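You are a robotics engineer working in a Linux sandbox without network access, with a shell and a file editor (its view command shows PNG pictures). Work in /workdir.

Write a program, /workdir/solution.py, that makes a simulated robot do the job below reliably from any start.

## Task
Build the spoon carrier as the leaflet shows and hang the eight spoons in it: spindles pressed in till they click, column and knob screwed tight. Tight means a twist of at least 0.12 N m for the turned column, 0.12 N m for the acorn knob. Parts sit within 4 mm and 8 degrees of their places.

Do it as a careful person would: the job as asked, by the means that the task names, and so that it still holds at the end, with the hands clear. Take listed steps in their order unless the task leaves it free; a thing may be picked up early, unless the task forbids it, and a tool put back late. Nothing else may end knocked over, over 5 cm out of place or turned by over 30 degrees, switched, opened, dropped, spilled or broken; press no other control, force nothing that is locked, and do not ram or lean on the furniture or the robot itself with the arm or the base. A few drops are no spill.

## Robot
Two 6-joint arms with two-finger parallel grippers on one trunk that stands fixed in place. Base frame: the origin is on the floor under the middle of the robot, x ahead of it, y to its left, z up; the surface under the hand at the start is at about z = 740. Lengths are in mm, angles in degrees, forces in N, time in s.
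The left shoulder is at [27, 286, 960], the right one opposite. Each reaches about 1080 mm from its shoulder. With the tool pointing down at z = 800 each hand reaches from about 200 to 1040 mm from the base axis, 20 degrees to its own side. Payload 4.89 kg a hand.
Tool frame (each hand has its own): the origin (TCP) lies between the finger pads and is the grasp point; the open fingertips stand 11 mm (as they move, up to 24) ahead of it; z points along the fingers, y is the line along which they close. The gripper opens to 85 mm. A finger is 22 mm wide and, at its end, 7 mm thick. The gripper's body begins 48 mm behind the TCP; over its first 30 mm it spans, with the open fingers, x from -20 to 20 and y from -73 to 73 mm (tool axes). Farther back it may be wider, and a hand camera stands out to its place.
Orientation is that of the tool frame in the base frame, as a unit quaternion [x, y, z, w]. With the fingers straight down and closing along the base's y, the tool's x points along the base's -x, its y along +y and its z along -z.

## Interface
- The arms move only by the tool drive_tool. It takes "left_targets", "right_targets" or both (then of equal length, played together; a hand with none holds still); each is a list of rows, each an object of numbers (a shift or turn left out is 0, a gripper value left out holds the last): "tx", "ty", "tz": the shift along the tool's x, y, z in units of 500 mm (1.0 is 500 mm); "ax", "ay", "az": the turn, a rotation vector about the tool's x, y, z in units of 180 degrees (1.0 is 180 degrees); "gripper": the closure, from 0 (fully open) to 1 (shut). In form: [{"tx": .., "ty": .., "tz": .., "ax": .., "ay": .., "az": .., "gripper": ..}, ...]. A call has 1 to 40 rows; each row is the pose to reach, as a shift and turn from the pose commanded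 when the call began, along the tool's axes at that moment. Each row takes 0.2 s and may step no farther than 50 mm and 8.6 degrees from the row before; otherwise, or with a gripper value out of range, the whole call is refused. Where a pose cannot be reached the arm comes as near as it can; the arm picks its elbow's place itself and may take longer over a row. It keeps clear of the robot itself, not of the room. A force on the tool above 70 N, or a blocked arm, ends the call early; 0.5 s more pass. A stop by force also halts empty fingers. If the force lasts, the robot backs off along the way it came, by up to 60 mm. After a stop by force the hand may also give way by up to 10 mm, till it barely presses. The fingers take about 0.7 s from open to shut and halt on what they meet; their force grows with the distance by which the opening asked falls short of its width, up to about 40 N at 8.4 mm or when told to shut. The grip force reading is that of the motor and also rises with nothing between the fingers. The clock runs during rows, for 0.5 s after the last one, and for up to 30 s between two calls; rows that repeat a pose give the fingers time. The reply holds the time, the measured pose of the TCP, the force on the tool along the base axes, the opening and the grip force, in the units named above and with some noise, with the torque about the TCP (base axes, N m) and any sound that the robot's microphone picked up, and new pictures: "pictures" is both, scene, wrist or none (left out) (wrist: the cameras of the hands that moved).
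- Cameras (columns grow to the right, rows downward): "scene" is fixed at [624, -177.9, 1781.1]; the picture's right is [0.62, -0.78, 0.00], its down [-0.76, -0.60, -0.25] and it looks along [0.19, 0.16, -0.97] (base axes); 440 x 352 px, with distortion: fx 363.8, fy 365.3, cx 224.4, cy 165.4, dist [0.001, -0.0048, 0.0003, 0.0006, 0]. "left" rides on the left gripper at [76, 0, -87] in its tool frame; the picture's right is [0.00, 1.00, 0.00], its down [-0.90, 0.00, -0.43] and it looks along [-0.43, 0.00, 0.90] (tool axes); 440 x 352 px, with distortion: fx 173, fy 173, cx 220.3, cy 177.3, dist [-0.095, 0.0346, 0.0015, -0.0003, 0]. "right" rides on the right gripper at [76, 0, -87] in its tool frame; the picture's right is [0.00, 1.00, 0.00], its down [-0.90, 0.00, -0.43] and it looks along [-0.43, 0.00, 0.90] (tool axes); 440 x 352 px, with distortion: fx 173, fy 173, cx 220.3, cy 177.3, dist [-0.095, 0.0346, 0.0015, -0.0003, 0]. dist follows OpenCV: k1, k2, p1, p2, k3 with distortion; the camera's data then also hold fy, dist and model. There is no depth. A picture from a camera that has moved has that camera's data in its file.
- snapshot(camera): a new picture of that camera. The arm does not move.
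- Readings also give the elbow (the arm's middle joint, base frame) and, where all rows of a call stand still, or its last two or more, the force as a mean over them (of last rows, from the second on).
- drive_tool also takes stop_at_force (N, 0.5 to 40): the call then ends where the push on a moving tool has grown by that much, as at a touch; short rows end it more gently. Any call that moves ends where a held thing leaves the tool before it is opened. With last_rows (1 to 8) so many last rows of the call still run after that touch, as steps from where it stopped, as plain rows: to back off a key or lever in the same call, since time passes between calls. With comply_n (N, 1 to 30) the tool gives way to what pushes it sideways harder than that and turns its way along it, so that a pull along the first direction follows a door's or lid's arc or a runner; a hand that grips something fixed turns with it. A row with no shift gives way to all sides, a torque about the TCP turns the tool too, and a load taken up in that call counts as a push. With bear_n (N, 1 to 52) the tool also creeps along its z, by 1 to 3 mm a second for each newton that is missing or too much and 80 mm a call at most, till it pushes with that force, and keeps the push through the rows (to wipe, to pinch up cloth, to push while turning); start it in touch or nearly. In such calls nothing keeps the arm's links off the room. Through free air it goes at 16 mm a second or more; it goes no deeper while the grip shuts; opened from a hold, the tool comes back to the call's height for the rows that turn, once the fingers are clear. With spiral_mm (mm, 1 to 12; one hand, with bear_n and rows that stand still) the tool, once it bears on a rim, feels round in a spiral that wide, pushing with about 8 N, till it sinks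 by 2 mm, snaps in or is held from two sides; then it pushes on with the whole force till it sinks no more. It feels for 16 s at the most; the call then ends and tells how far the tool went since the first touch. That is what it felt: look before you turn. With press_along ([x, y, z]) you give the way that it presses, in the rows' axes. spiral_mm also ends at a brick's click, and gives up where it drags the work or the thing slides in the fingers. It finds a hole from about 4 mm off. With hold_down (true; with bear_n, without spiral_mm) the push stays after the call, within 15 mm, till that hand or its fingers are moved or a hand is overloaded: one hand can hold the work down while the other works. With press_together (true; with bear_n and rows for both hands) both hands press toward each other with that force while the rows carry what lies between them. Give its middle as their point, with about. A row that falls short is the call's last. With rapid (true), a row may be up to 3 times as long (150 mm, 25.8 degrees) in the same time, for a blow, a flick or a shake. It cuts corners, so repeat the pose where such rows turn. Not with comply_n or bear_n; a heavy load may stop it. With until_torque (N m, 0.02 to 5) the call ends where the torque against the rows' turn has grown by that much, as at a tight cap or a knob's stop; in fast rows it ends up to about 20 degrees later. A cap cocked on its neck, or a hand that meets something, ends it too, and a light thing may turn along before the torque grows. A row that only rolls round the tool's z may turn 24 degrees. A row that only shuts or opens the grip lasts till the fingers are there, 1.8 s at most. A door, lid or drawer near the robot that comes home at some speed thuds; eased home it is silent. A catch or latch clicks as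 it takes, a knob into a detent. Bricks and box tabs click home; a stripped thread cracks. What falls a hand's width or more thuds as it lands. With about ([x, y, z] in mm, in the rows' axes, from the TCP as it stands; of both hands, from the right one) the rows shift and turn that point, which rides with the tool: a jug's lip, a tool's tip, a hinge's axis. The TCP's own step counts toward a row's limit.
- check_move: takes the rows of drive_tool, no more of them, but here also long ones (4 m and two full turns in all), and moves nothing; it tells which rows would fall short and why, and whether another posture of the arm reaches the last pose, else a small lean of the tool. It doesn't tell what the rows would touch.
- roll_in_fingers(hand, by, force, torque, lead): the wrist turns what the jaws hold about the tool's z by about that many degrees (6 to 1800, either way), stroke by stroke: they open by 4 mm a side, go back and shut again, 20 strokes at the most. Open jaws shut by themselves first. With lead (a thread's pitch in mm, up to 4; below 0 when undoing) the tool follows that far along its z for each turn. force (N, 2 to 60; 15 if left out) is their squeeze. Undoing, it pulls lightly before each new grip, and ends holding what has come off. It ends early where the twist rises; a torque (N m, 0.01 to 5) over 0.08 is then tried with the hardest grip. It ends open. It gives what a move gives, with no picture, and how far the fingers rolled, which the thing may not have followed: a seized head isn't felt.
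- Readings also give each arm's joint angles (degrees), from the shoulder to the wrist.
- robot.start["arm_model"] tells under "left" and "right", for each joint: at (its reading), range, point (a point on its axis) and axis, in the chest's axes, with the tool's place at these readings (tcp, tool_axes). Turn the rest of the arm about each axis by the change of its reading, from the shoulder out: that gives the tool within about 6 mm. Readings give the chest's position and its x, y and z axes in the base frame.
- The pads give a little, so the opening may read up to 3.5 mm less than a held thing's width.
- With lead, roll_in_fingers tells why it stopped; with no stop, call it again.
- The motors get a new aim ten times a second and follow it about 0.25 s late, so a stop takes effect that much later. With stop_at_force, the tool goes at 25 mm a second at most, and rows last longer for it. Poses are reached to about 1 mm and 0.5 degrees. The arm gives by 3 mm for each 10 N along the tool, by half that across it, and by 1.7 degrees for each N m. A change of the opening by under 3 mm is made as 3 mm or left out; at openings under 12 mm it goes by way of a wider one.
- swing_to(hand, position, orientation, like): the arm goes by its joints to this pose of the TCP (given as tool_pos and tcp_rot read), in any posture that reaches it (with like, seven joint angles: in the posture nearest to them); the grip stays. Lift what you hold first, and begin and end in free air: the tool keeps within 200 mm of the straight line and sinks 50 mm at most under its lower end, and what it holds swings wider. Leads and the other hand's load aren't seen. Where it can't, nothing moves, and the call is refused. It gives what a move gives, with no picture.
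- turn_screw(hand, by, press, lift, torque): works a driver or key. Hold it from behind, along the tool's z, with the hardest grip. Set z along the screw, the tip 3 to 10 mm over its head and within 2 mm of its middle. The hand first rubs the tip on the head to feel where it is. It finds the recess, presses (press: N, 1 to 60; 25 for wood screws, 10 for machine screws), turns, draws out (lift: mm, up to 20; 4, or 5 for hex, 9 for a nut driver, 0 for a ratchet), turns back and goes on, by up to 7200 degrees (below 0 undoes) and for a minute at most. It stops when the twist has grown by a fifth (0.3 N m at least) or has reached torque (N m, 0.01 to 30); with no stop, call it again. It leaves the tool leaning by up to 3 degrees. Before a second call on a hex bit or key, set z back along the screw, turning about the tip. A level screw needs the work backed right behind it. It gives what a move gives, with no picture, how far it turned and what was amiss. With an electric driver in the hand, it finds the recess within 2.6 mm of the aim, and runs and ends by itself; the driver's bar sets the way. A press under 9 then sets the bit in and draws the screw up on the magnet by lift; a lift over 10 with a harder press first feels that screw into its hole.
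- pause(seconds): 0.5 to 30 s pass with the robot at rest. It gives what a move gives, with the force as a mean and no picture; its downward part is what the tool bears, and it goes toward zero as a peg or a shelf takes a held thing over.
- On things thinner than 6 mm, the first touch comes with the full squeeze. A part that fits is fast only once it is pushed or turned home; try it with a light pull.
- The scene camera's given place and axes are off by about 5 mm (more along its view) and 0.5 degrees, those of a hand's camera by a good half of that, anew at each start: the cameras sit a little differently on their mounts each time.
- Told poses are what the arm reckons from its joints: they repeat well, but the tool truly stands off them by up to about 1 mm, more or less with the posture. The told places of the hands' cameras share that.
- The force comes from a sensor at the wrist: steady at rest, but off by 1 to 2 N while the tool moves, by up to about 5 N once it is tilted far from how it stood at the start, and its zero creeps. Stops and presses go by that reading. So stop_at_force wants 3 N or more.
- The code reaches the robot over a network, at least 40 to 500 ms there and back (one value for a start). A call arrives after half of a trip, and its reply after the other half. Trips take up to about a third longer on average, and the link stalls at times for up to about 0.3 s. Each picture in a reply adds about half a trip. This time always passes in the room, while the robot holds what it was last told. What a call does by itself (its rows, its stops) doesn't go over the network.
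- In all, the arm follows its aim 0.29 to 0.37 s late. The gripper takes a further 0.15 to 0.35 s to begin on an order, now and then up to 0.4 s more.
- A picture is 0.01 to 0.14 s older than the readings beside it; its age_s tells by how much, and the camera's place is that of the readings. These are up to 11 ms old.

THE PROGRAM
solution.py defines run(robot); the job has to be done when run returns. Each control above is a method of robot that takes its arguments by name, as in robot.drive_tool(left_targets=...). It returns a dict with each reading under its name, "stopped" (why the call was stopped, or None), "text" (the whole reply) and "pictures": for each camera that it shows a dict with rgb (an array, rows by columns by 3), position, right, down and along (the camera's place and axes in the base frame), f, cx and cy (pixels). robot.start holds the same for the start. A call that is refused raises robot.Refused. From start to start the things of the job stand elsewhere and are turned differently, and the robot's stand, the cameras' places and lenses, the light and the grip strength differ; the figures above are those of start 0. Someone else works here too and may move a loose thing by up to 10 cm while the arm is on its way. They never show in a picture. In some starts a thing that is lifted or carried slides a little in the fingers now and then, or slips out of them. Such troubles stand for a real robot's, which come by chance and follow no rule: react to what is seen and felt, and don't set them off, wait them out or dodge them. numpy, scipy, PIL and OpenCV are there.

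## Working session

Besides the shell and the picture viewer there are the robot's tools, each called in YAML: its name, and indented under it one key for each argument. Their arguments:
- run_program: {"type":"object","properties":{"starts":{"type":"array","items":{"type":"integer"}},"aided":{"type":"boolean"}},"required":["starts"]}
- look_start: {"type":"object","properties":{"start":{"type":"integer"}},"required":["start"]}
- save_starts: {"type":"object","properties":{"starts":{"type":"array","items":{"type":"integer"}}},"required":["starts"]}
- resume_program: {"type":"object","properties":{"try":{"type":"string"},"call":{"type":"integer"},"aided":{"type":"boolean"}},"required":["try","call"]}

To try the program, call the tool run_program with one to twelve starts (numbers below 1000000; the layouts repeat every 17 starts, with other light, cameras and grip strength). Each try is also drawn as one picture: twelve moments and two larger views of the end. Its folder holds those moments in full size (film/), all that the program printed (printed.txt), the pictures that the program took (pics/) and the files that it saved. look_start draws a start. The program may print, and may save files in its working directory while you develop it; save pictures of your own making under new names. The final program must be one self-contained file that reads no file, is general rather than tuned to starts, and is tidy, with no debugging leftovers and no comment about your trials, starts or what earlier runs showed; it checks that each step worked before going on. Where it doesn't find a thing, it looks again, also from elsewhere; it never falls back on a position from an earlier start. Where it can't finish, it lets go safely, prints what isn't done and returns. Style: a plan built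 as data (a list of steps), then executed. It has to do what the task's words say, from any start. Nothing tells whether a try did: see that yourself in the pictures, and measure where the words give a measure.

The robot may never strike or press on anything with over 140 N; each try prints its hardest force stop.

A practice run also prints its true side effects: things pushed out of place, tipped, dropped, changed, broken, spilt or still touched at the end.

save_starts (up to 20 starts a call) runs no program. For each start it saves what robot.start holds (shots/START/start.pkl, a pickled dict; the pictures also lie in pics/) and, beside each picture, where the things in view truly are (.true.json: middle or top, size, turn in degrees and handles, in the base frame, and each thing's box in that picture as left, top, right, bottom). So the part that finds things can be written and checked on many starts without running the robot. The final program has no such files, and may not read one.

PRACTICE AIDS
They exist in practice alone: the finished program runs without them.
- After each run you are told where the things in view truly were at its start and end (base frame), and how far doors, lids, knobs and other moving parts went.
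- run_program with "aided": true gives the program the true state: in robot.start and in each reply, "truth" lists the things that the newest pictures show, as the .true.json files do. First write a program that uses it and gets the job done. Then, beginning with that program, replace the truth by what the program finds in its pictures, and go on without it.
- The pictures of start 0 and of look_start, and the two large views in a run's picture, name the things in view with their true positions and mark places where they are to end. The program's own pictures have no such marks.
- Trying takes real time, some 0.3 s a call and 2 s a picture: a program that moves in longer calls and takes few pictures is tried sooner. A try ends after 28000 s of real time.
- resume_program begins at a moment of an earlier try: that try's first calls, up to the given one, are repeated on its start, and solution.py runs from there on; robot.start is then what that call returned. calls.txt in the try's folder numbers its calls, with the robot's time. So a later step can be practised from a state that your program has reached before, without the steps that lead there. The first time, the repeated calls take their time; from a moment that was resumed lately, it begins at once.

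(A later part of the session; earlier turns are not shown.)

```bash
cd /workdir; cat src/h_job.py
```

```text
# ---------------------------------------------------------------- looking

WHOLE_TABLE = np.array([620, 1130, -600, 680])

# For the left hand's camera, mirrored for the right: its place, and the tool's heading and lean.
OVERVIEWS = [((700, 260, 1090), 0, 8), ((840, 300, 1120), -95, 22), ((850, 150, 1130), -150, 10),
             ((830, 130, 1060), 80, 22)]


def overview(cell):
    """Pictures of the whole table from both hands, from other places each time."""
    views = []
    for hand in sorted(HANDS, key=lambda hand: hand != cell.arm.name):
        arm, side, own = cell.use(hand), HANDS[hand], []
        for place, heading, lean in OVERVIEWS:
            place = np.multiply(place, (1, side, 1)) + RANDOM.uniform((-60, -60, 0), (0, 60, 18)) * bool(arm.overviews)
            tool = pose(place) @ turn(Z, heading * side) @ turn(Y, lean) @ DOWN @ pose(-CAMERA)
            if np.isfinite(cell.world.price(hand, tool[None, None], 85, wanted=20)[0]):
                arm.travel(tool, 85)
                own.append(arm.look())
        views += arm.calibrated(own)
    return views


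def survey(cell):
    """Finds all the things on the table."""
    views, things = overview(cell), []
    for kind in (LEAFLET, RACK, BLOCK, SLOTTED, SMALL, FOOT, COLUMN, KNOB):
        T, score = search(kind, views, things, (880, 1220, -400, 400) if kind is LEAFLET else WHOLE_TABLE, kind.rests)
        if score < kind.sure:
            raise Trouble(f"the {kind.name} wasn't found")
        if kind is BLOCK:
            spindles = [Layer("boxwood", moved(SPINDLE.pieces, *SUPPLY[SPINDLE][1]))]
            T = max(T, T @ turn(Z, 180), key=lambda T: fit(spindles, T, views, (1, 1, 0, 0, 0, 0), T)[1])
        things.append(Thing(kind, T))
    cell.world.front, cell.world.things = front_edge(views, things), things
    for kind, (holder, places, *_) in SUPPLY.items():
        things += [Thing(kind, local, cell.world.one(holder)) for local in places]


def on_top(kind, views, others, area):
    """Fits of a part that lies on top of one of the holders or wheels."""
    for base in others:
        outline = apply(base.pose, base.kind.points)[:, :2]
        low, high = np.maximum(outline.min(0), area[::2]), np.minimum(outline.max(0), area[1::2])
        if base.kind in (BLOCK, RACK, SLOTTED, SMALL) and (high > low + 6).all():
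            height = at(base.pose)[2] + base.kind.solids[0][4] - TABLE
            T, score = search(kind, views, [other for other in others if other is not base], np.c_[low, high].ravel(),
                              shift(Z, height) @ kind.rests, [base])
            if distance([base], at(T @ kind.middle) - 10 * Z, 5) < 5:
                yield T, score


def locate(world, thing, views, area):
    """The best account that the pictures give of a thing: its score, its pose, and its seat if it fell into one."""
    kind = thing.kind
    known = [other for other in world.without(thing) if not other.lost]
    family = [other for other in known if other.root is thing.root]
    others = [other for other in known if other not in family]
    alike = [other for other in others if other.kind.material in (kind.material, "paper")]
    views = [view.without(alike) for view in views]
    rests = kind.rests if thing.holder is None else [shift(Z, at(thing.local)[2])]
    fits = [search(kind, views, others, area, rests, family)]
    loose = kind in ASSEMBLY and thing.holder is None
    if loose and kind in SUPPLY:
        fits += on_top(kind, views, others, area)
    accounts = [(score, T, None) for T, score in fits]
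    if loose:
        guesses = [T for T, _ in fits] + [thing.pose] + (rods(kind, views, area) if kind.slender else [])
        fits = [fit_freely(kind, guess, views, others) for guess in guesses]
        if kind is SPOON:
            fits.append(fit_freely(kind, max(fits, key=lambda f: f[1])[0] @ turn(Z, 180), views, others))
        accounts += [(0.85 * score - 0.02, T, None) for T, score in fits]
        for seat in world.seats(ASSEMBLY, kind) + (world.seats(SUPPLY, kind) if kind in SUPPLY else []):
            if thing.lost and norm((at(seat.pose) - thing.middle)[:2]) < 60:
                for guess in seat.pose @ turn(Z, [-15, 0, 15] if kind.period == 45 else [0]):
                    T, score = fit(kind.layers, guess, views, (1.5, 1.5, 2, 1.5, 1.5, kind.slack[5]), guess, others)
                    accounts.append((score, T, seat))
    if kind.slender:
        accounts = [(score * min(filled(kind, T, views, others) / 0.75, 1) ** 2, T, seat)
                    for score, T, seat in accounts]
    return max(((score * (world.inland(at(T @ kind.middle)) > 4), T, seat) for score, T, seat in accounts),
               key=lambda account: account[0])


def find(cell, thing, arm=None):
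    """Measures a thing from close by; if it isn't there, looks around it and then over the whole table."""
    world, arm, views = cell.world, arm or cell.use_nearest(thing), []
    wanted = 3 if thing.kind in SUPPLY or thing.lost else 2
    for _ in range(14):
        arm.travel(viewpoint(world, arm.name, arm.pose, thing, views, arm.held), 85 if arm.held is None else None)
        views.append(arm.look())
        if len(views) < wanted:
            continue
        before = thing.middle
        score, T, seat = locate(world, thing, views[-4:], np.repeat(before[:2], 2) + (-140, 140, -140, 140))
        if score >= thing.kind.sure and seat is not None:
            return thing.put(seat.pose if thing.kind in SUPPLY else T, seat.holder)
        if score >= thing.kind.sure:
            world.update(thing, T)
            if norm(thing.middle - before) < 30:
                thing.lost = False
                return
            views = []
        elif len(views) > 4 and arm.held is None:
            score, T, _ = locate(world, thing, overview(cell), WHOLE_TABLE)
            if score >= 0.6 * thing.kind.sure:
                world.update(thing, T)
            arm, views = cell.use_nearest(thing), []
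    thing.lost = True
    raise Trouble(f"the {thing.kind.name} wasn't found")


def confirm(world, thing, view):
    """Tells whether one picture shows a thing about where it was, and corrects its pose."""
    slack = np.multiply(thing.kind.slack, (1, 1, 0, 0, 0, 1)).clip(0, 7 if thing.kind in DISCS else 1.5)
    T, score = fit(thing.kind.layers, thing.pose, [view], slack, pose(thing.middle), world.without(thing))
    if score < 0.8 * thing.kind.sure or norm(at(T @ thing.kind.middle) - thing.middle) > 12:
        thing.lost = True
    elif thing.kind in DISCS:
        world.update(thing, T)
    return not thing.lost


# ---------------------------------------------------------------- handling

def close_on(arm, part, tool, hold):
    """Brings the open fingers around a part and shuts them; for a thin one that lies, they first feel the ground."""
    arm.line(tool @ shift(Z, -BACK_OFF + 6))
    if arm.feel(tool @ shift(Z, np.r_[np.linspace(6 - BACK_OFF, 0, 10), 0]), 7) and norm(at(arm.pose) - at(tool)) > 3:
        problem = "the fingers met something on their way to"
    else:
        if part.kind in SUPPLY and abs(part.pose[2, 2]) < 0.1 and arm.lower(3):
            arm.drive([arm.pose @ shift(Z, fingertip(hold.opening) - fingertip(hold.width) - 0.3)] * 2)
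        arm.grip(0)
        if abs(arm.gap - hold.width) < 4:
            return
        problem = "the fingers didn't close properly on"
        arm.grip(hold.opening)
    arm.back_off()
    part.root.lost = True
    part.put(part.pose, lost=True)
    raise Trouble(f"{problem} the {part.kind.name}")


def pick(arm, move):
    part, hold, origin = move.part, move.grasp, seat_of(move.part)
    arm.travel(part.pose @ move.take @ hold.pose @ shift(Z, -BACK_OFF), hold.opening)
    if not confirm(arm.world, part.root, arm.look()):
        raise Trouble(f"the {part.root.kind.name} isn't where it was")
    close_on(arm, part, part.pose @ move.take @ hold.pose, hold)
    local = inverse(arm.pose) @ part.pose @ move.take
    part.local, part.holder = shift(Y, -at(local @ hold.pose)[1]) @ local, arm
    arm.line(shift(Z, origin.rise) @ arm.pose, 14)


def settle(arm, tool, seat):
    """Lowers the held part by feel till the tool is at a pose; where the part lands on a rim, feels for the hole."""
    def above():
        return at(arm.pose)[2] - at(tool)[2]

    arm.line(shift(Z, seat.depth + 11) @ tool, 18)
    for _ in range(4):
        touched, rim = arm.lower(max(above(), 0) + 7), above()
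        if not touched or rim < seat.play or arm.held.kind is SPOON:
            return (touched or seat.sink > 0) and rim < seat.play
        arm.bear(8, 2, spiral_mm=4)
        if above() > rim - 3:
            break
    return False


def press(arm, deep):
    """Presses the held spindle till it clicks; it gets the hard pushes only where it stands deep enough."""
    for force in (20, 32, 44) if deep else (20,):
        if not arm.clicked:
            arm.bear(force, 7)
    return arm.clicked


def place(cell, seat, give, hold):
    """Sets the held part into a seat and lets go; where it doesn't go in, it tries on either side of that spot."""
    arm, world = cell.arm, cell.world
    part = arm.held
    watch = seat.holder is not None and part.kind in SUPPLY and slant(-(seat.pose @ hold.pose)[:3, 2]) < 45
    offsets = [(0, 0, 0), (0, 0, 0), (3, 0, 0), (-3, 0, 0), (0, 3, 0), (0, -3, 0)][:6 if part.kind is SPOON else 4]
    for offset in offsets:
        def tool():
            return seat.pose @ give @ pose(offset) @ inverse(part.local)

        arm.travel(shift(Z, seat.rise) @ tool())
        if watch and not confirm(world, seat.holder, arm.look()):
            find(cell, seat.holder, arm)
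            continue
        arm.line(shift(Z, seat.rise) @ tool())
        arm.sounds = ""
        seated = settle(arm, tool(), seat)
        if seat.in_carrier and part.kind is SPINDLE:
            seated = press(arm, seated)
        if seated or not seat.in_carrier and offset == offsets[-1]:
            if seated and seat.holder is not None:
                part.put(shift(Z, -seat.sink) @ seat.pose, seat.holder)
            else:
                part.put(part.pose, lost=not seated)
            return arm.release(hold.opening)
        arm.line(shift(Z, seat.rise) @ tool(), 14)
    raise Trouble(f"the {part.kind.name} didn't go into its place")


def drag(cell, part):
    """Pulls a part that the fingers can't get around into the open, under their shut tips."""
    hand, tool, pull = plan_drag(cell.world, part)
    arm = cell.use(hand)
    arm.travel(shift(Z, 6) @ tool @ shift(Z, -BACK_OFF), 0)
    arm.line(shift(Z, 6) @ tool, 14)
    part.lost = True
    if arm.lower(12):
        start = arm.pose
        arm.feel(pose(np.linspace(0, 1, 20)[:, None] * pull - 2 * Z) @ start, 20)
        part.local = pose((at(arm.pose) - at(start)) * (1, 1, 0)) @ part.local
    arm.line(shift(Z, 8) @ arm.pose)
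    arm.back_off()


def grip_in_carrier(cell, part, hold):
    """Shuts the better placed hand on a mounted part, with room to turn it; returns its arm."""
    world, turns = cell.world, part.kind.turns
    tools = (part.pose @ turns @ hold.pose)[:, None] @ shift(Z, np.linspace(0, -BACK_OFF, 4))
    turned = (part.pose @ turns @ turn(Z, -15) @ hold.pose)[:, None]
    costs = np.array([world.price(hand, np.concatenate([turned, tools], 1), hold.opening, [part], wanted=20)
                      + 2 * (hand != cell.arm.name) + np.abs(posture(hand, tools[:, 0]).roll) / 50 for hand in HANDS])
    if not np.isfinite(costs.min()):
        raise Trouble(f"no hand reaches the {part.kind.name} in the carrier")
    h, k = np.unravel_index(costs.argmin(), costs.shape)
    arm = cell.use(list(HANDS)[h])
    arm.travel(tools[k, -1], hold.opening)
    if not confirm(world, world.carrier(), arm.look()):
        raise Trouble("the carrier isn't where it was")
    close_on(arm, part, part.pose @ turns[k] @ hold.pose, hold)
    return arm


def move_carrier(cell, angle=0):
    """Lifts the carrier a little by the part that was screwed on last, and sets it on its site, turned by an angle."""
    world, foot = cell.world, cell.world.one(FOOT)
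    part = (world.mounted(KNOB) or world.mounted(COLUMN))[0]
    hold = FROM_ABOVE[part.kind]
    arm = grip_in_carrier(cell, part, hold)
    start = arm.pose
    goal = pose(world.site + 5 * Z) @ turn(Z, angle) @ pose(-at(foot.pose)) @ start
    arm.drive([shift(Z, 5) @ start] * 2)
    arm.feel([*between(arm.name, arm.pose, goal, 5, 4), goal, goal], 12)
    arm.lower(8)
    T = arm.pose @ inverse(start) @ foot.pose
    foot.put(pose((*at(T)[:2], TABLE)) @ turn(Z, bearing(T[:3, 0])))
    arm.release(hold.opening)
    find(cell, world.carrier())


def keep_site(cell, kind):
    """Before a part goes on, brings the carrier back if it was moved; tells whether it did so."""
    world = cell.world
    # While the knob is missing, the small wheel leaves nothing to lift the carrier by.
    if kind is KNOB or norm(at(world.one(FOOT).pose) - world.site) < 25:
        return False
    (set_foot if kind is COLUMN else move_carrier)(cell)
    return True


def make_way(cell, parts, seats):
    """For when no hand can bring a part to a seat: turns the carrier, or else drags the part into the open."""
    part = parts[0]
    angle = part.kind in SUPPLY and seats[0].in_carrier and plan_turn(cell.world, parts, seats, cell.arm.name)
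    if angle:
        move_carrier(cell, angle)
    elif part.holder is None:
        drag(cell, part)
        find(cell, part)
    else:
        raise Trouble(f"no way was found to take a {part.kind.name} to its place")


def carry(cell, parts, seats):
    """Brings one of the parts to one of the seats; first measures what the working hand hasn't seen yet."""
    world, kind, fresh = cell.world, parts[0].kind, set()
    for _ in range(16):
        if any(seat.in_carrier for seat in seats) and keep_site(cell, kind):
            fresh = set()
        move = plan_move(world, parts, seats, cell.arm.name)
        if move is None:
            make_way(cell, parts, seats)
            fresh = set()
            continue
        arm, part, seat = cell.use(move.hand), move.part, move.seat
        if part.holder is None and arm not in fresh:
            find(cell, part, arm)
            if seat.holder is not None:
                find(cell, world.carrier() if seat.in_carrier else seat.holder, cell.use(move.hand))
            fresh.add(arm)
        elif part.holder is not None and arm not in part.holder.seen_by:
            find(cell, part.holder, arm)
            part.holder.seen_by.add(arm)
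        else:
            pick(arm, move)
            place(cell, seat, move.give, move.grasp)
            if seat in seats:
                return
            parts, fresh = [part], set()
    raise Trouble(f"the {kind.name} didn't get to its place")


def mount(cell, kind, count=1):
    """Sees to it that so many parts of a kind sit in the carrier; a stray one goes first if a hand can take it."""
    world = cell.world
    while len(world.mounted(kind)) < count:
        seats = world.seats(ASSEMBLY, kind)
        stock = [part for part in world.all(kind) if part.holder is not None and part not in world.mounted(kind)]
        choices = [[part] for part in world.all(kind) if part.holder is None] + [stock] * bool(stock)
        ready = (parts for parts in choices if len(choices) == 1 or plan_move(world, parts, seats, cell.arm.name))
        carry(cell, next(ready, choices[0]), seats)


# ---------------------------------------------------------------- the steps of the job

LEAD = 1.25  # The pitch of both threads.
SNUG, TIGHT, FIRM = 0.14, 0.17, 0.21  # In N m; the task asks for 0.12.


def set_foot(cell):
    """Clears a site that both hands reach and sets the foot there."""
    world, foot = cell.world, cell.world.one(FOOT)
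    world.site = choose_site(world)
    for part, near in in_the_way(world, world.site).items():
        if near:
            carry(cell, [part], resting_places(world, part))
    if norm(at(foot.pose) - world.site) > 6:
        carry(cell, [foot], [Seat(None, pose(world.site))])
    # The slots are to lie on either side of the one heading that the wrist can't roll to.
    hand = min(HANDS, key=lambda hand: norm(world.one(RACK).middle - shoulder(hand)))
    roll = posture(hand, pose(world.site + 160 * Z) @ DOWN).roll
    foot.put(pose((*at(foot.pose)[:2], TABLE)) @ turn(Z, 22.5 - HANDS[hand] * roll))


def stand_knob(cell):
    """Stands the knob up near the site while the carrier isn't in the way, so that it can be taken from above."""
    knob = cell.world.one(KNOB)
    if upright(knob.pose):
        find(cell, knob)
    if not upright(knob.pose):
        carry(cell, [knob], free_spots(cell.world, knob, pose(), 12))


def run_down(arm, part, seated):
    """Spins the gripped part down its thread till it stops, or is well past where it should."""
    for _ in range(6):
        to_go = (at(part.local) - at(seated))[2] / LEAD * 360
        stopped = arm.call("roll_in_fingers", hand=arm.name, by=float(np.clip(to_go + 90, 180, 720)), lead=LEAD,
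                           torque=SNUG, force=25)
        part.local = shift(Z, -arm.reply["fingers rolled"] / 360 * LEAD) @ part.local
        if stopped or to_go < 0:
            return


def twist(arm, part):
    """Bears down, so that the foot can't spin, and turns slowly; tells whether the torque rose far enough."""
    arm.grip(0)
    axis, before = pose(at(part.pose)), arm.reading("ft_torque")[2]
    turns = axis @ turn(Z, -0.8 * np.arange(-2, 19).clip(0)) @ inverse(axis)
    stopped = arm.drive(turns @ shift(Z, -4) @ arm.pose, until_torque=FIRM)
    if stopped:
        return "torque grew" in stopped
    torque = arm.reading("ft_torque")[2] - before
    arm.drive([shift(Z, 3) @ arm.pose] * 2)
    return torque > TIGHT


def screw_on(cell, kind, turns):
    """Stands the column or the knob on its thread and screws it tight."""
    mount(cell, kind)
    part, hold = cell.world.one(kind), FROM_ABOVE[kind]
    seated = ASSEMBLY[kind][1][0] @ shift(Z, -turns * LEAD)
    arm = grip_in_carrier(cell, part, hold)
    run_down(arm, part, seated)
    if kind is COLUMN:
        arm.release(hold.opening)
        hold = BY_THE_BELLY
        arm = grip_in_carrier(cell, part, hold)
    tight = twist(arm, part)
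    arm.release(hold.opening)
    if not tight:
        raise Trouble(f"the {kind.name} didn't get tight")
    part.local = seated


def press_home(cell, part):
    """Presses a spindle that has fallen into a hole of the wheel."""
    hold = FROM_ABOVE[SPINDLE]
    arm = grip_in_carrier(cell, part, hold)
    arm.sounds = ""
    press(arm, True)
    arm.release(hold.opening)


def clear_hands(cell):
    cell.use(None)


def set_down(cell):
    """Puts the held part in a place where it can wait."""
    world, arm, part = cell.world, cell.arm, cell.arm.held
    hold = Grasp(inverse(part.local), arm.gap, min(arm.gap + 13, 85))
    seats = resting_places(world, part)
    costs, turns = handling(world, part.kind, seats, [part], [hold], [arm.name])
    if not np.isfinite(costs.min()):
        raise Trouble(f"there is nowhere to set down the {part.kind.name}")
    place(cell, seats[costs.argmin()], part.kind.turns[turns.flat[costs.argmin()]], hold)


def recover(cell):
    """After a mishap: sets down what is held and looks for what isn't where it was."""
    if cell.arm.held is not None:
        set_down(cell)
    for thing in cell.world.things:
        if thing.lost and (thing.kind is FOOT or thing.kind in SUPPLY):
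            find(cell, cell.world.carrier())
        if thing.lost:
            find(cell, thing)
            if thing in cell.world.mounted(SPINDLE):
                press_home(cell, thing)


def lower_and_open(cell):
    arm = cell.arm
    arm.lower(at(arm.pose)[2] - TABLE - 10)
    arm.held.put(arm.held.pose)
    arm.release(min(arm.gap + 16, 85))


def let_go(cell):
    """Sets down what is still held, or else lowers it till it touches, and takes both hands away."""
    for action in (set_down, lower_and_open, clear_hands):
        try:
            if cell.arm.held is not None or action is clear_hands:
                action(cell)
        except MISHAPS as trouble:
            print(f"While letting go: {trouble}.")


@dataclass
class Step:
    name: str
    action: object
    arguments: tuple = ()


PLAN = [
    Step("find the parts", survey),
    Step("set the foot where both hands reach it", set_foot),
    Step("stand the knob ready", stand_knob),
    Step("screw the column tight onto the foot", screw_on, (COLUMN, 4.0)),
    Step("slide the slotted wheel onto the column", mount, (SLOTTED,)),
    *[Step(f"press in spindle {n}", mount, (SPINDLE, n)) for n in range(1, 9)],
    Step("set the small wheel onto the spindles", mount, (SMALL,)),
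    Step("screw the knob tight", screw_on, (KNOB, 6.4)),
    *[Step(f"hang spoon {n}", mount, (SPOON, n)) for n in range(1, 9)],
    Step("take the hands away", clear_hands),
]
ATTEMPTS = 10


def attempt(cell, step):
    """Carries out a step, again after a mishap; tells whether it was done."""
    for _ in range(ATTEMPTS):
        try:
            recover(cell)
            step.action(cell, *step.arguments)
            return True
        except MISHAPS as trouble:
            print(f"While trying to {step.name}: {trouble}.")
    return False


def run(robot):
    cell = Cell(robot)
    for index, step in enumerate(PLAN):
        if not attempt(cell, step):
            let_go(cell)
            print("Not done: " + "; ".join(step.name for step in PLAN[index:-1]) + ".")
            return
    print("The carrier is built and the eight spoons hang in it.")
```

```bash
cd /workdir; cat src/d_parts.py src/g_arm.py
```

```text
# ---------------------------------------------------------------- the things

@dataclass
class Layer:
    """What is seen of one material: the outline of convex pieces, or small spots."""
    material: str
    pieces: list = field(default_factory=list)
    spots: np.ndarray = None
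    weight: float = 1.0


@dataclass
class Grasp:
    """The tool's pose in a part's frame, the width gripped and the opening to come with.

    Only a firm grasp will do for setting the part into the carrier.
    """
    pose: np.ndarray
    width: float
    opening: float
    cost: float = 0
    firm: bool = True


@dataclass(eq=False)
class Kind:
    """A sort of thing.

    solids: upright blocks that contain it (half length, half width, radius around them, bottom, top; x, y if not 0).
    slack: how far a fit may shift and turn it at rest; sure: the score from which it counts as seen.
    rests: its poses above a point of the table; period: the turn after which it looks the same (0: any).
    """
    name: str
    layers: list
    solids: list
    slack: tuple
    sure: float
    rests: list = field(default_factory=lambda: [pose()])
    period: float = 0
    grasps: list = field(default_factory=list)

    def __post_init__(self):
        self.material = self.layers[0].material
        self.pieces = [piece for layer in self.layers for piece in layer.pieces]
        points = np.concatenate(self.pieces)
        self.points = points[np.unique((points // 11).astype(int), axis=0, return_index=True)[1]]
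        self.length = points[:, 2].max()
        self.middle = shift(Z, self.length / 2)
        self.size = norm(points - at(self.middle)).max()
        self.slender = self.length > 2 * norm(points[:, :2]).max()
        self.turns = turn(Z, np.arange(0, 360, self.period or 15))


@dataclass(eq=False)
class Thing:
    """A thing where it was last known to be; one that stands in another moves with it."""
    kind: Kind
    local: np.ndarray
    holder: object = None
    lost: bool = False
    seen_by: set = field(default_factory=set)

    @property
    def pose(self):
        return self.local if self.holder is None else self.holder.pose @ self.local

    @property
    def middle(self):
        return at(self.pose @ self.kind.middle)

    @property
    def root(self):
        return self.holder.root if isinstance(self.holder, Thing) else self

    def put(self, T, holder=None, lost=False):
        self.local, self.holder, self.lost = T if holder is None else inverse(holder.pose) @ T, holder, lost


@dataclass(eq=False)
class Seat:
    """A place for a part in a holder, or on the table if there is none.

    The part comes in from rise above it, can first touch at depth above it, and is in within play of it.
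    Once let go, it slides on down by sink.
    """
    holder: Thing
    local: np.ndarray
    rise: float = 40
    depth: float = 8
    play: float = 20
    sink: float = 0

    @property
    def pose(self):
        return self.local if self.holder is None else self.holder.pose @ self.local

    @property
    def in_carrier(self):
        return self.holder is not None and self.holder.root.kind is FOOT


def distance(things, points, far):
    """From each point to the nearest of the things, up to far."""
    flat = points.reshape(-1, 3)
    out, far = np.full(len(flat), np.inf), np.broadcast_to(far, points.shape[:-1]).ravel()
    low = flat[:, 2] - far
    for thing in things:
        T = thing.pose
        near = np.flatnonzero(low < apply(T, thing.kind.points)[:, 2].max() + 10)
        near = near[norm(flat[near] - thing.middle) < thing.kind.size + far[near]]
        if not len(near):
            continue
        local = (flat[near] - at(T)) @ T[:3, :3]
        for length, width, radius, bottom, top, *centre in thing.kind.solids:
            beside = (norm((np.abs(local[:, :2] - (centre or 0)) - (length, width)).clip(0)) - radius).clip(0)
            over = np.maximum(bottom - local[:, 2], local[:, 2] - top).clip(0)
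            out[near] = np.minimum(out[near], np.hypot(beside, over))
    return np.minimum(out, far).reshape(points.shape[:-1])


def lathe(*profile, squash=1.0):
    """The convex pieces of a turned body from its (height, radius) pairs."""
    count = 4 * int(max(4, max(r for _, r in profile) / 6))
    return [np.concatenate([ring(r, s, count) for s, r in np.linspace(a, b, 2 + int(abs(b[0] - a[0]) / 12))])
            * [squash, 1, 1] for a, b in zip(profile, profile[1:])]


def slab(xs, ys, zs):
    """A box as one convex piece, with points along its edges."""
    limits = (xs, ys, zs)
    return [np.concatenate([corners(*[np.linspace(*r, 2 + int((r[1] - r[0]) / 10)) if i == k else r
                                      for i, r in enumerate(limits)]) for k in range(3)])]


def moved(pieces, *poses):
    return [apply(T, piece) for T in poses for piece in pieces]


def circles(radii, height, start):
    return np.concatenate([ring(r, height, 8, start) for r in radii])


def lying(height, length):
    """The rest of a thing on its side, with its -x up."""
    return shift(Z, height) @ turn(Y, 90) @ shift(Z, -length / 2)


def grasp(tilt, height, width, ahead, aside=0, room=16, **more):
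    """The part's axis, at height, passes through (aside, 0, ahead) of a tool that leans from it by tilt."""
    return Grasp(shift(Z, height) @ turn(Y, tilt) @ DOWN @ pose((-aside, 0, -ahead)), width, width + room, **more)


def side_grasps(height, width, depth, cost, firm=False):
    """Grasps of a lying part with fingers that reach only depth below its axis, if need be with their corners."""
    holds = []
    for tilt, sign in itertools.product((35, 46, 58, 72, 88, 108, 128, 145), (-1, 1)):
        sine, cosine = np.sin(np.radians(tilt)), np.cos(np.radians(tilt))
        aside = max(11 - (depth - min(0.6 * depth, 3) * sine) / abs(cosine), 0)
        ahead = fingertip(width) - (depth - (11 - aside) * abs(cosine)) / sine
        holds.append(grasp(tilt * sign, height, width, ahead, aside * np.sign(sign * cosine), room=10 + depth / 2,
                           cost=cost + abs(tilt - 55) / 30 + aside / 4, firm=firm))
    return holds


def askew(holds, height, angle):
    """The same grasps of a lying part, turned either way about the vertical."""
    turns = shift(Z, height) @ turn(X, [-angle, angle]) @ shift(Z, -height)
    return [replace(hold, pose=T @ hold.pose, cost=hold.cost + 8) for hold in holds for T in turns]


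def either_way(holds):
    """The grasps, and the same ones with the hand's camera on the other side."""
    return holds + [replace(hold, pose=hold.pose @ turn(Z, 180), cost=hold.cost + 4) for hold in holds]


def hub_grasps(*tilts):
    return [grasp(t, 12 + abs(t) / 33, 30, 23.7, -np.clip(t / 2, -9, 9), cost=abs(t - tilts[0]) / 15) for t in tilts]


FOOT = Kind(
    "foot",
    [Layer("walnut", lathe((7.5, 58.6), (12.5, 58.6)) + lathe((12.5, 20), (36, 20))),
     Layer("paper", lathe((36, 4), (52, 4)), weight=0.5)],
    solids=[(0, 0, 62, 0, 14), (0, 0, 20, 0, 36), (0, 0, 4, 0, 52)], slack=(4, 4, 0, 0, 0, 0), sure=0.27,
    grasps=[grasp(t, 29, 40, 12, -4 * np.sign(t), room=20, cost=abs(t) / 30) for t in (0, 15, 28, 40, -15, -28)])

COLUMN = Kind(
    "column",
    [Layer("walnut", lathe((0, 15), (9, 15), (15, 11), (22, 12.5), (31, 13.3), (40, 12.8), (52, 10.5), (62, 9.5),
                           (66, 11), (68, 10), (76, 15), (79, 15), (79, 7), (141, 7), (141, 5.2), (162, 5.2))),
     Layer("paper", lathe((162, 4), (177, 4)), weight=0.2)],
    solids=[(0, 0, 15, 0, 79), (0, 0, 7, 79, 141), (0, 0, 5, 141, 177)], slack=(12, 4, 5, 0, 5, 4), sure=0.22,
    rests=[lying(15, 177), lying(28, 177)],
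    grasps=[hold for height, width, cost in ((34, 27, 0), (102, 14, 1), (152, 10.5, 6), (170, 9, 8), (6, 30, 6))
            for depth in (12.5, 7.5)
            for hold in side_grasps(height, width, depth, cost + 0.5 * (12.5 - depth), firm=height == 34)])

SLOTTED = Kind(
    "slotted wheel",
    [Layer("walnut", lathe((0, 82.5), (10, 82.5)) + lathe((10, 15), (22, 15))),
     Layer("brass", spots=circles((60, 68, 76), 10.5, 22.5))],
    solids=[(0, 0, 83, 0, 10), (0, 0, 15, 0, 22)], slack=(4, 4, 0, 0, 0, 7), sure=0.33, period=45,
    grasps=hub_grasps(33, 27, 42, 0))

SMALL = Kind(
    "small wheel",
    [Layer("walnut", lathe((0, 52), (10, 52)) + lathe((10, 15), (22, 15))),
     Layer("brass", spots=circles((28, 44), 10.5, 0))],
    solids=[(0, 0, 52, 0, 10), (0, 0, 15, 0, 22)], slack=(4, 4, 0, 0, 0, 7), sure=0.33, period=45,
    grasps=hub_grasps(0, 14, 28, -14))

SPINDLE = Kind(
    "spindle",
    [Layer("boxwood", lathe((0, 4.5), (10, 4.5), (10, 6.5), (14, 5.5), (24, 7), (38, 4.5), (44, 6.5), (48, 4.5),
                            (52, 6.2), (58, 6.2), (61, 5), (61, 3.1), (66, 3.1), (69, 1.5)))],
    solids=[(0, 0, 6.5, 0, 61), (0, 0, 3, 61, 69)], slack=(4, 3, 0, 0, 0, 7), sure=0.21, rests=[lying(7, 69)],
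    grasps=[grasp(t, 52, 12.5, 12.5, room=10, cost=abs(t) / 20) for t in (0, -10, 10, -20, 20, -30)]
    + side_grasps(50, 12.5, 5.5, 1) + side_grasps(24, 14, 5.5, 2) + side_grasps(10, 13, 5.5, 5)
    + [Grasp(shift(Z, 34.5) @ turn(X, 90) @ pose((aside, 0, 4.5 - fingertip(68))), 68, 80, 10 + abs(aside) / 3, False)
       for aside in (0, -7, 7)])

KNOB = Kind(
    "knob",
    [Layer("boxwood", lathe((0, 12), (4, 12), (4, 8.5), (6, 8.5), (12.5, 13.5), (21.5, 13.5), (30, 8.8), (34, 2),
                            (38, 2)))],
    solids=[(0, 0, 13.6, 0, 29), (0, 0, 6, 29, 38)], slack=(4, 4, 0, 0, 0, 15), sure=0.22,
    rests=[pose(), lying(13.3, 38)],
    grasps=[grasp(t, 17, 27, 15, cost=abs(t) / 15) for t in (0, 15, -15)]
    + side_grasps(17, 27, 11.5, 0) + side_grasps(17, 27, 7, 3) + askew(side_grasps(17, 27, 8, 3), 17, 20))

BOWL = np.concatenate([ring(r, 0, 20)[:, [2, 0, 1]] * (1, 16.2, 21.8) + (8.2 * np.sqrt(1 - r * r) - 5.7, 0, 108.7)
                       for r in (1, 0.85, 0.55)])

# The hollow faces the spoon's -x. Fingers slide off the bowl's back, so they take the bowl only from that side.
SPOON = Kind(
    "spoon",
    [Layer("boxwood", slab((-2.3, 2.3), (-6.3, 6.3), (1, 86)) + slab((-2.3, 2.3), (-10.5, 10.5), (86, 90)) + [BOWL])],
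    solids=[(0, 4, 2.4, 0, 86), (0, 12, 4.1, 86, 130, -1.7, 0)], slack=(5, 3, 0, 0, 0, 4), sure=0.24, period=360,
    rests=[lying(2.5, 130), shift(Z, 4.3) @ turn(Y, -1.5) @ lying(0, 130) @ turn(Z, 180)],
    grasps=either_way([grasp(t, 108, 31, 12, 2, room=13, cost=abs(t + 5) / 20) for t in (-5, 6, -14, -22, -30, -38)]
                      + [replace(hold, pose=shift(X, -4.5) @ hold.pose)
                         for hold in side_grasps(109, 31, 6, 2, firm=True) if hold.pose[0, 2] > 0]
                      + side_grasps(20, 12.5, 2, 3) + side_grasps(66, 12.5, 2, 3)))

BLOCK = Kind(
    "spindle block", [Layer("pine", slab((-120, 120), (-41.5, 41.5), (0, 15.5)))],
    solids=[(120, 42, 0, 0, 16), (0, 0, 5, 0, 28, -80, 0)], slack=(4, 4, 0, 0, 0, 3), sure=0.22, period=180)

RACK = Kind(
    "spoon rack", [Layer("cherry", slab((-48.4, 48.4), (-120.2, 120.2), (0, 109)))],
    solids=[(49, 121, 0, 0, 109)], slack=(4, 4, 0, 0, 0, 3), sure=0.17, period=180)

LEAFLET = Kind(
    "leaflet",
    [Layer("paper", slab((0, 3), (-210, 210), (0, 40)), weight=0.3),
     Layer("paper", slab((0, 3), (-210, 210), (0, 300)))],
    solids=[(4, 212, 0, 0, 310)], slack=(5, 35, 0, 0, 0, 2), sure=0.2, rests=[turn(Y, 30)], period=180)

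DISCS = (FOOT, SLOTTED, SMALL)

# Grasps of mounted parts. The column's top is too thin to be twisted tight by, so its belly is taken for that.
FROM_ABOVE = {COLUMN: grasp(0, 135, 14, 14, room=20), KNOB: KNOB.grasps[0], SPINDLE: SPINDLE.grasps[0]}
BY_THE_BELLY = grasp(62, 33, 26.5, 10, room=20)
EIGHTHS = np.arange(8) * 45.0

# For each part: its holder in the carrier, its seats there, and their rise, depth and play.
ASSEMBLY = {
    COLUMN: (FOOT, [shift(Z, 41)], 32, 11, 4),
    SLOTTED: (FOOT, [shift(Z, 114.5)], 120, 98, 14),
    SPINDLE: (SLOTTED, pose(ring(41.5, 0, 8, 22.5)), 86, 10, 4.5),
    SMALL: (SLOTTED, [shift(Z, 61)], 60, 37, 4),
    KNOB: (FOOT, [shift(Z, 207)], 28, 6, 3),
    SPOON: (SLOTTED, turn(Z, EIGHTHS) @ pose((-70.5, 0, -76)), 106, 86, 15),
}

# The same for the parts that come standing in a holder; a spoon's hollow faces its -x.
SUPPLY = {
    SPINDLE: (BLOCK, pose(corners([-15, 23, 61, 99], [-21, 21], [7])), 82, 9, 4),
    SPOON: (RACK, pose(corners([-28, 28], [-84, -28, 28, 84], [24])), 108, 85, 15),
}


# ---------------------------------------------------------------- moving

YIELD = 0.35  # How far the arm gives for each newton.


class Arm:
    """One arm with its gripper and camera."""

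    def __init__(self, robot, name, world):
        self.robot, self.name, self.world = robot, name, world
        self.reply, self.sounds = robot.start, ""
        self.trim, self.table_colour, self.overviews = np.zeros(6), np.full(3, 130.0), []
        self.home = pose((430, 520 * HANDS[name], 1060)) @ DOWN

    def reading(self, name):
        return np.array(self.reply[f"{self.name}_{name}"], float)

    @property
    def pose(self):
        return pose(self.reading("tool_pos"), Rotation.from_quat(self.reading("tcp_rot")).as_matrix())

    @property
    def gap(self):
        return float(self.reading("finger_gap"))

    @property
    def held(self):
        return next((thing for thing in self.world.things if thing.holder is self), None)

    @property
    def clicked(self):
        return "snap" in self.sounds or "click" in self.sounds

    def call(self, control, **arguments):
        """Runs a control and returns why it was stopped, if it was."""
        part = self.held
        try:
            self.reply = getattr(self.robot, control)(**arguments)
        except self.robot.Refused as refusal:
            raise Trouble(f"{control} was refused: {refusal}") from None
        self.sounds += str(self.reply.get("heard") or "")
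        if part is not None and (self.gap < 3 or "left the tool" in (self.reply["stopped"] or "")):
            part.put(shift(Z, TABLE - apply(part.pose, part.kind.points)[:, 2].min()) @ part.pose, lost=True)
            raise Trouble(f"the {part.kind.name} slipped out of the fingers")
        return self.reply["stopped"]

    def drive(self, poses, gap=None, **options):
        for first in range(0, len(poses), 21):
            steps = inverse(self.pose) @ np.array(poses[first:first + 21])
            rows = [dict(zip(("tx", "ty", "tz", "ax", "ay", "az"), map(float, row)))
                    for row in np.c_[at(steps) / 500, rotation_vector(steps) / 180]]
            if gap is not None:
                rows = [dict(row, gripper=1 - gap / 85) for row in rows]
            stopped = self.call("drive_tool", **{f"{self.name}_targets": rows}, **options)
            if stopped:
                return stopped

    def arrive(self, poses, gap=None):
        stopped = self.drive(poses, gap)
        if not stopped and norm(at(self.pose) - at(poses[-1])) > 3:
            stopped = self.drive(between(self.name, self.pose, poses[-1], 20, 6))
        if norm(at(self.pose) - at(poses[-1])) > 6:
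            raise Trouble(f"the {self.name} arm didn't arrive: {stopped}")

    def line(self, goal, stride=25):
        self.arrive([*between(self.name, self.pose, goal, stride, 6), goal])

    def travel(self, goal, gap=None):
        """Goes through free air; the fingers narrow on the way, but widen only at its end."""
        widen = gap is not None and gap > self.gap + 2
        on_the_way = None if widen else gap
        rows = self.world.route(self.name, self.pose, goal, self.gap if on_the_way is None else gap, self.held)
        self.arrive(rows, on_the_way)
        if widen:
            self.grip(gap)

    def feel(self, poses, force):
        """Follows poses until something is touched; tells whether that happened."""
        return bool(self.drive(poses, stop_at_force=force))

    def lower(self, way, force=4):
        """Goes straight down till something is touched, by that way at the most."""
        return self.feel(shift(Z, -np.r_[np.arange(0, way, 3), way, way]) @ self.pose, force)

    def bear(self, force, rows, **options):
        """Pushes down with a force and eases off again."""
        if not self.drive([self.pose] * rows, bear_n=force, press_along=(-self.pose[2, :3]).tolist(), **options):
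            self.drive([shift(Z, YIELD * force) @ self.pose] * 2)

    def grip(self, gap):
        self.drive([self.pose], gap)

    def back_off(self):
        self.line(self.pose @ shift(Z, -BACK_OFF), 16)

    def release(self, gap):
        self.grip(gap)
        self.back_off()

    def look(self):
        picture = self.robot.snapshot(camera=self.name)["pictures"][self.name]
        return View(picture, self.pose, self.gap, self.trim, self.table_colour)

    def calibrated(self, views):
        """The same views with this camera's colour and mounting, which its first overviews tell."""
        def renewed(views):
            return [View(view.picture, view.tool, view.gap, self.trim, self.table_colour) for view in views]

        if not self.trim.any():
            self.overviews += views
            self.table_colour = table_colour(np.concatenate([view.colours for view in self.overviews]))
            self.trim = calibrate(renewed(self.overviews))
        return renewed(views)


class Cell:
    """Both arms and what they know; one arm works while the other waits at its home."""

    def __init__(self, robot):
        self.world = World()
        self.arms = {name: Arm(robot, name, self.world) for name in HANDS}
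        self.arm = self.arms["left"]

    def use(self, hand):
        for arm in self.arms.values():
            if arm.name != hand and norm(at(arm.pose) - at(arm.home)) > 20:
                arm.travel(arm.home)
        self.arm = self.arms.get(hand, self.arm)
        return self.arm

    def use_nearest(self, thing):
        if self.arm.held is not None:
            return self.arm
        return self.use(min(HANDS, key=lambda h: norm(thing.middle - shoulder(h)) - 60 * (h == self.arm.name)))
```

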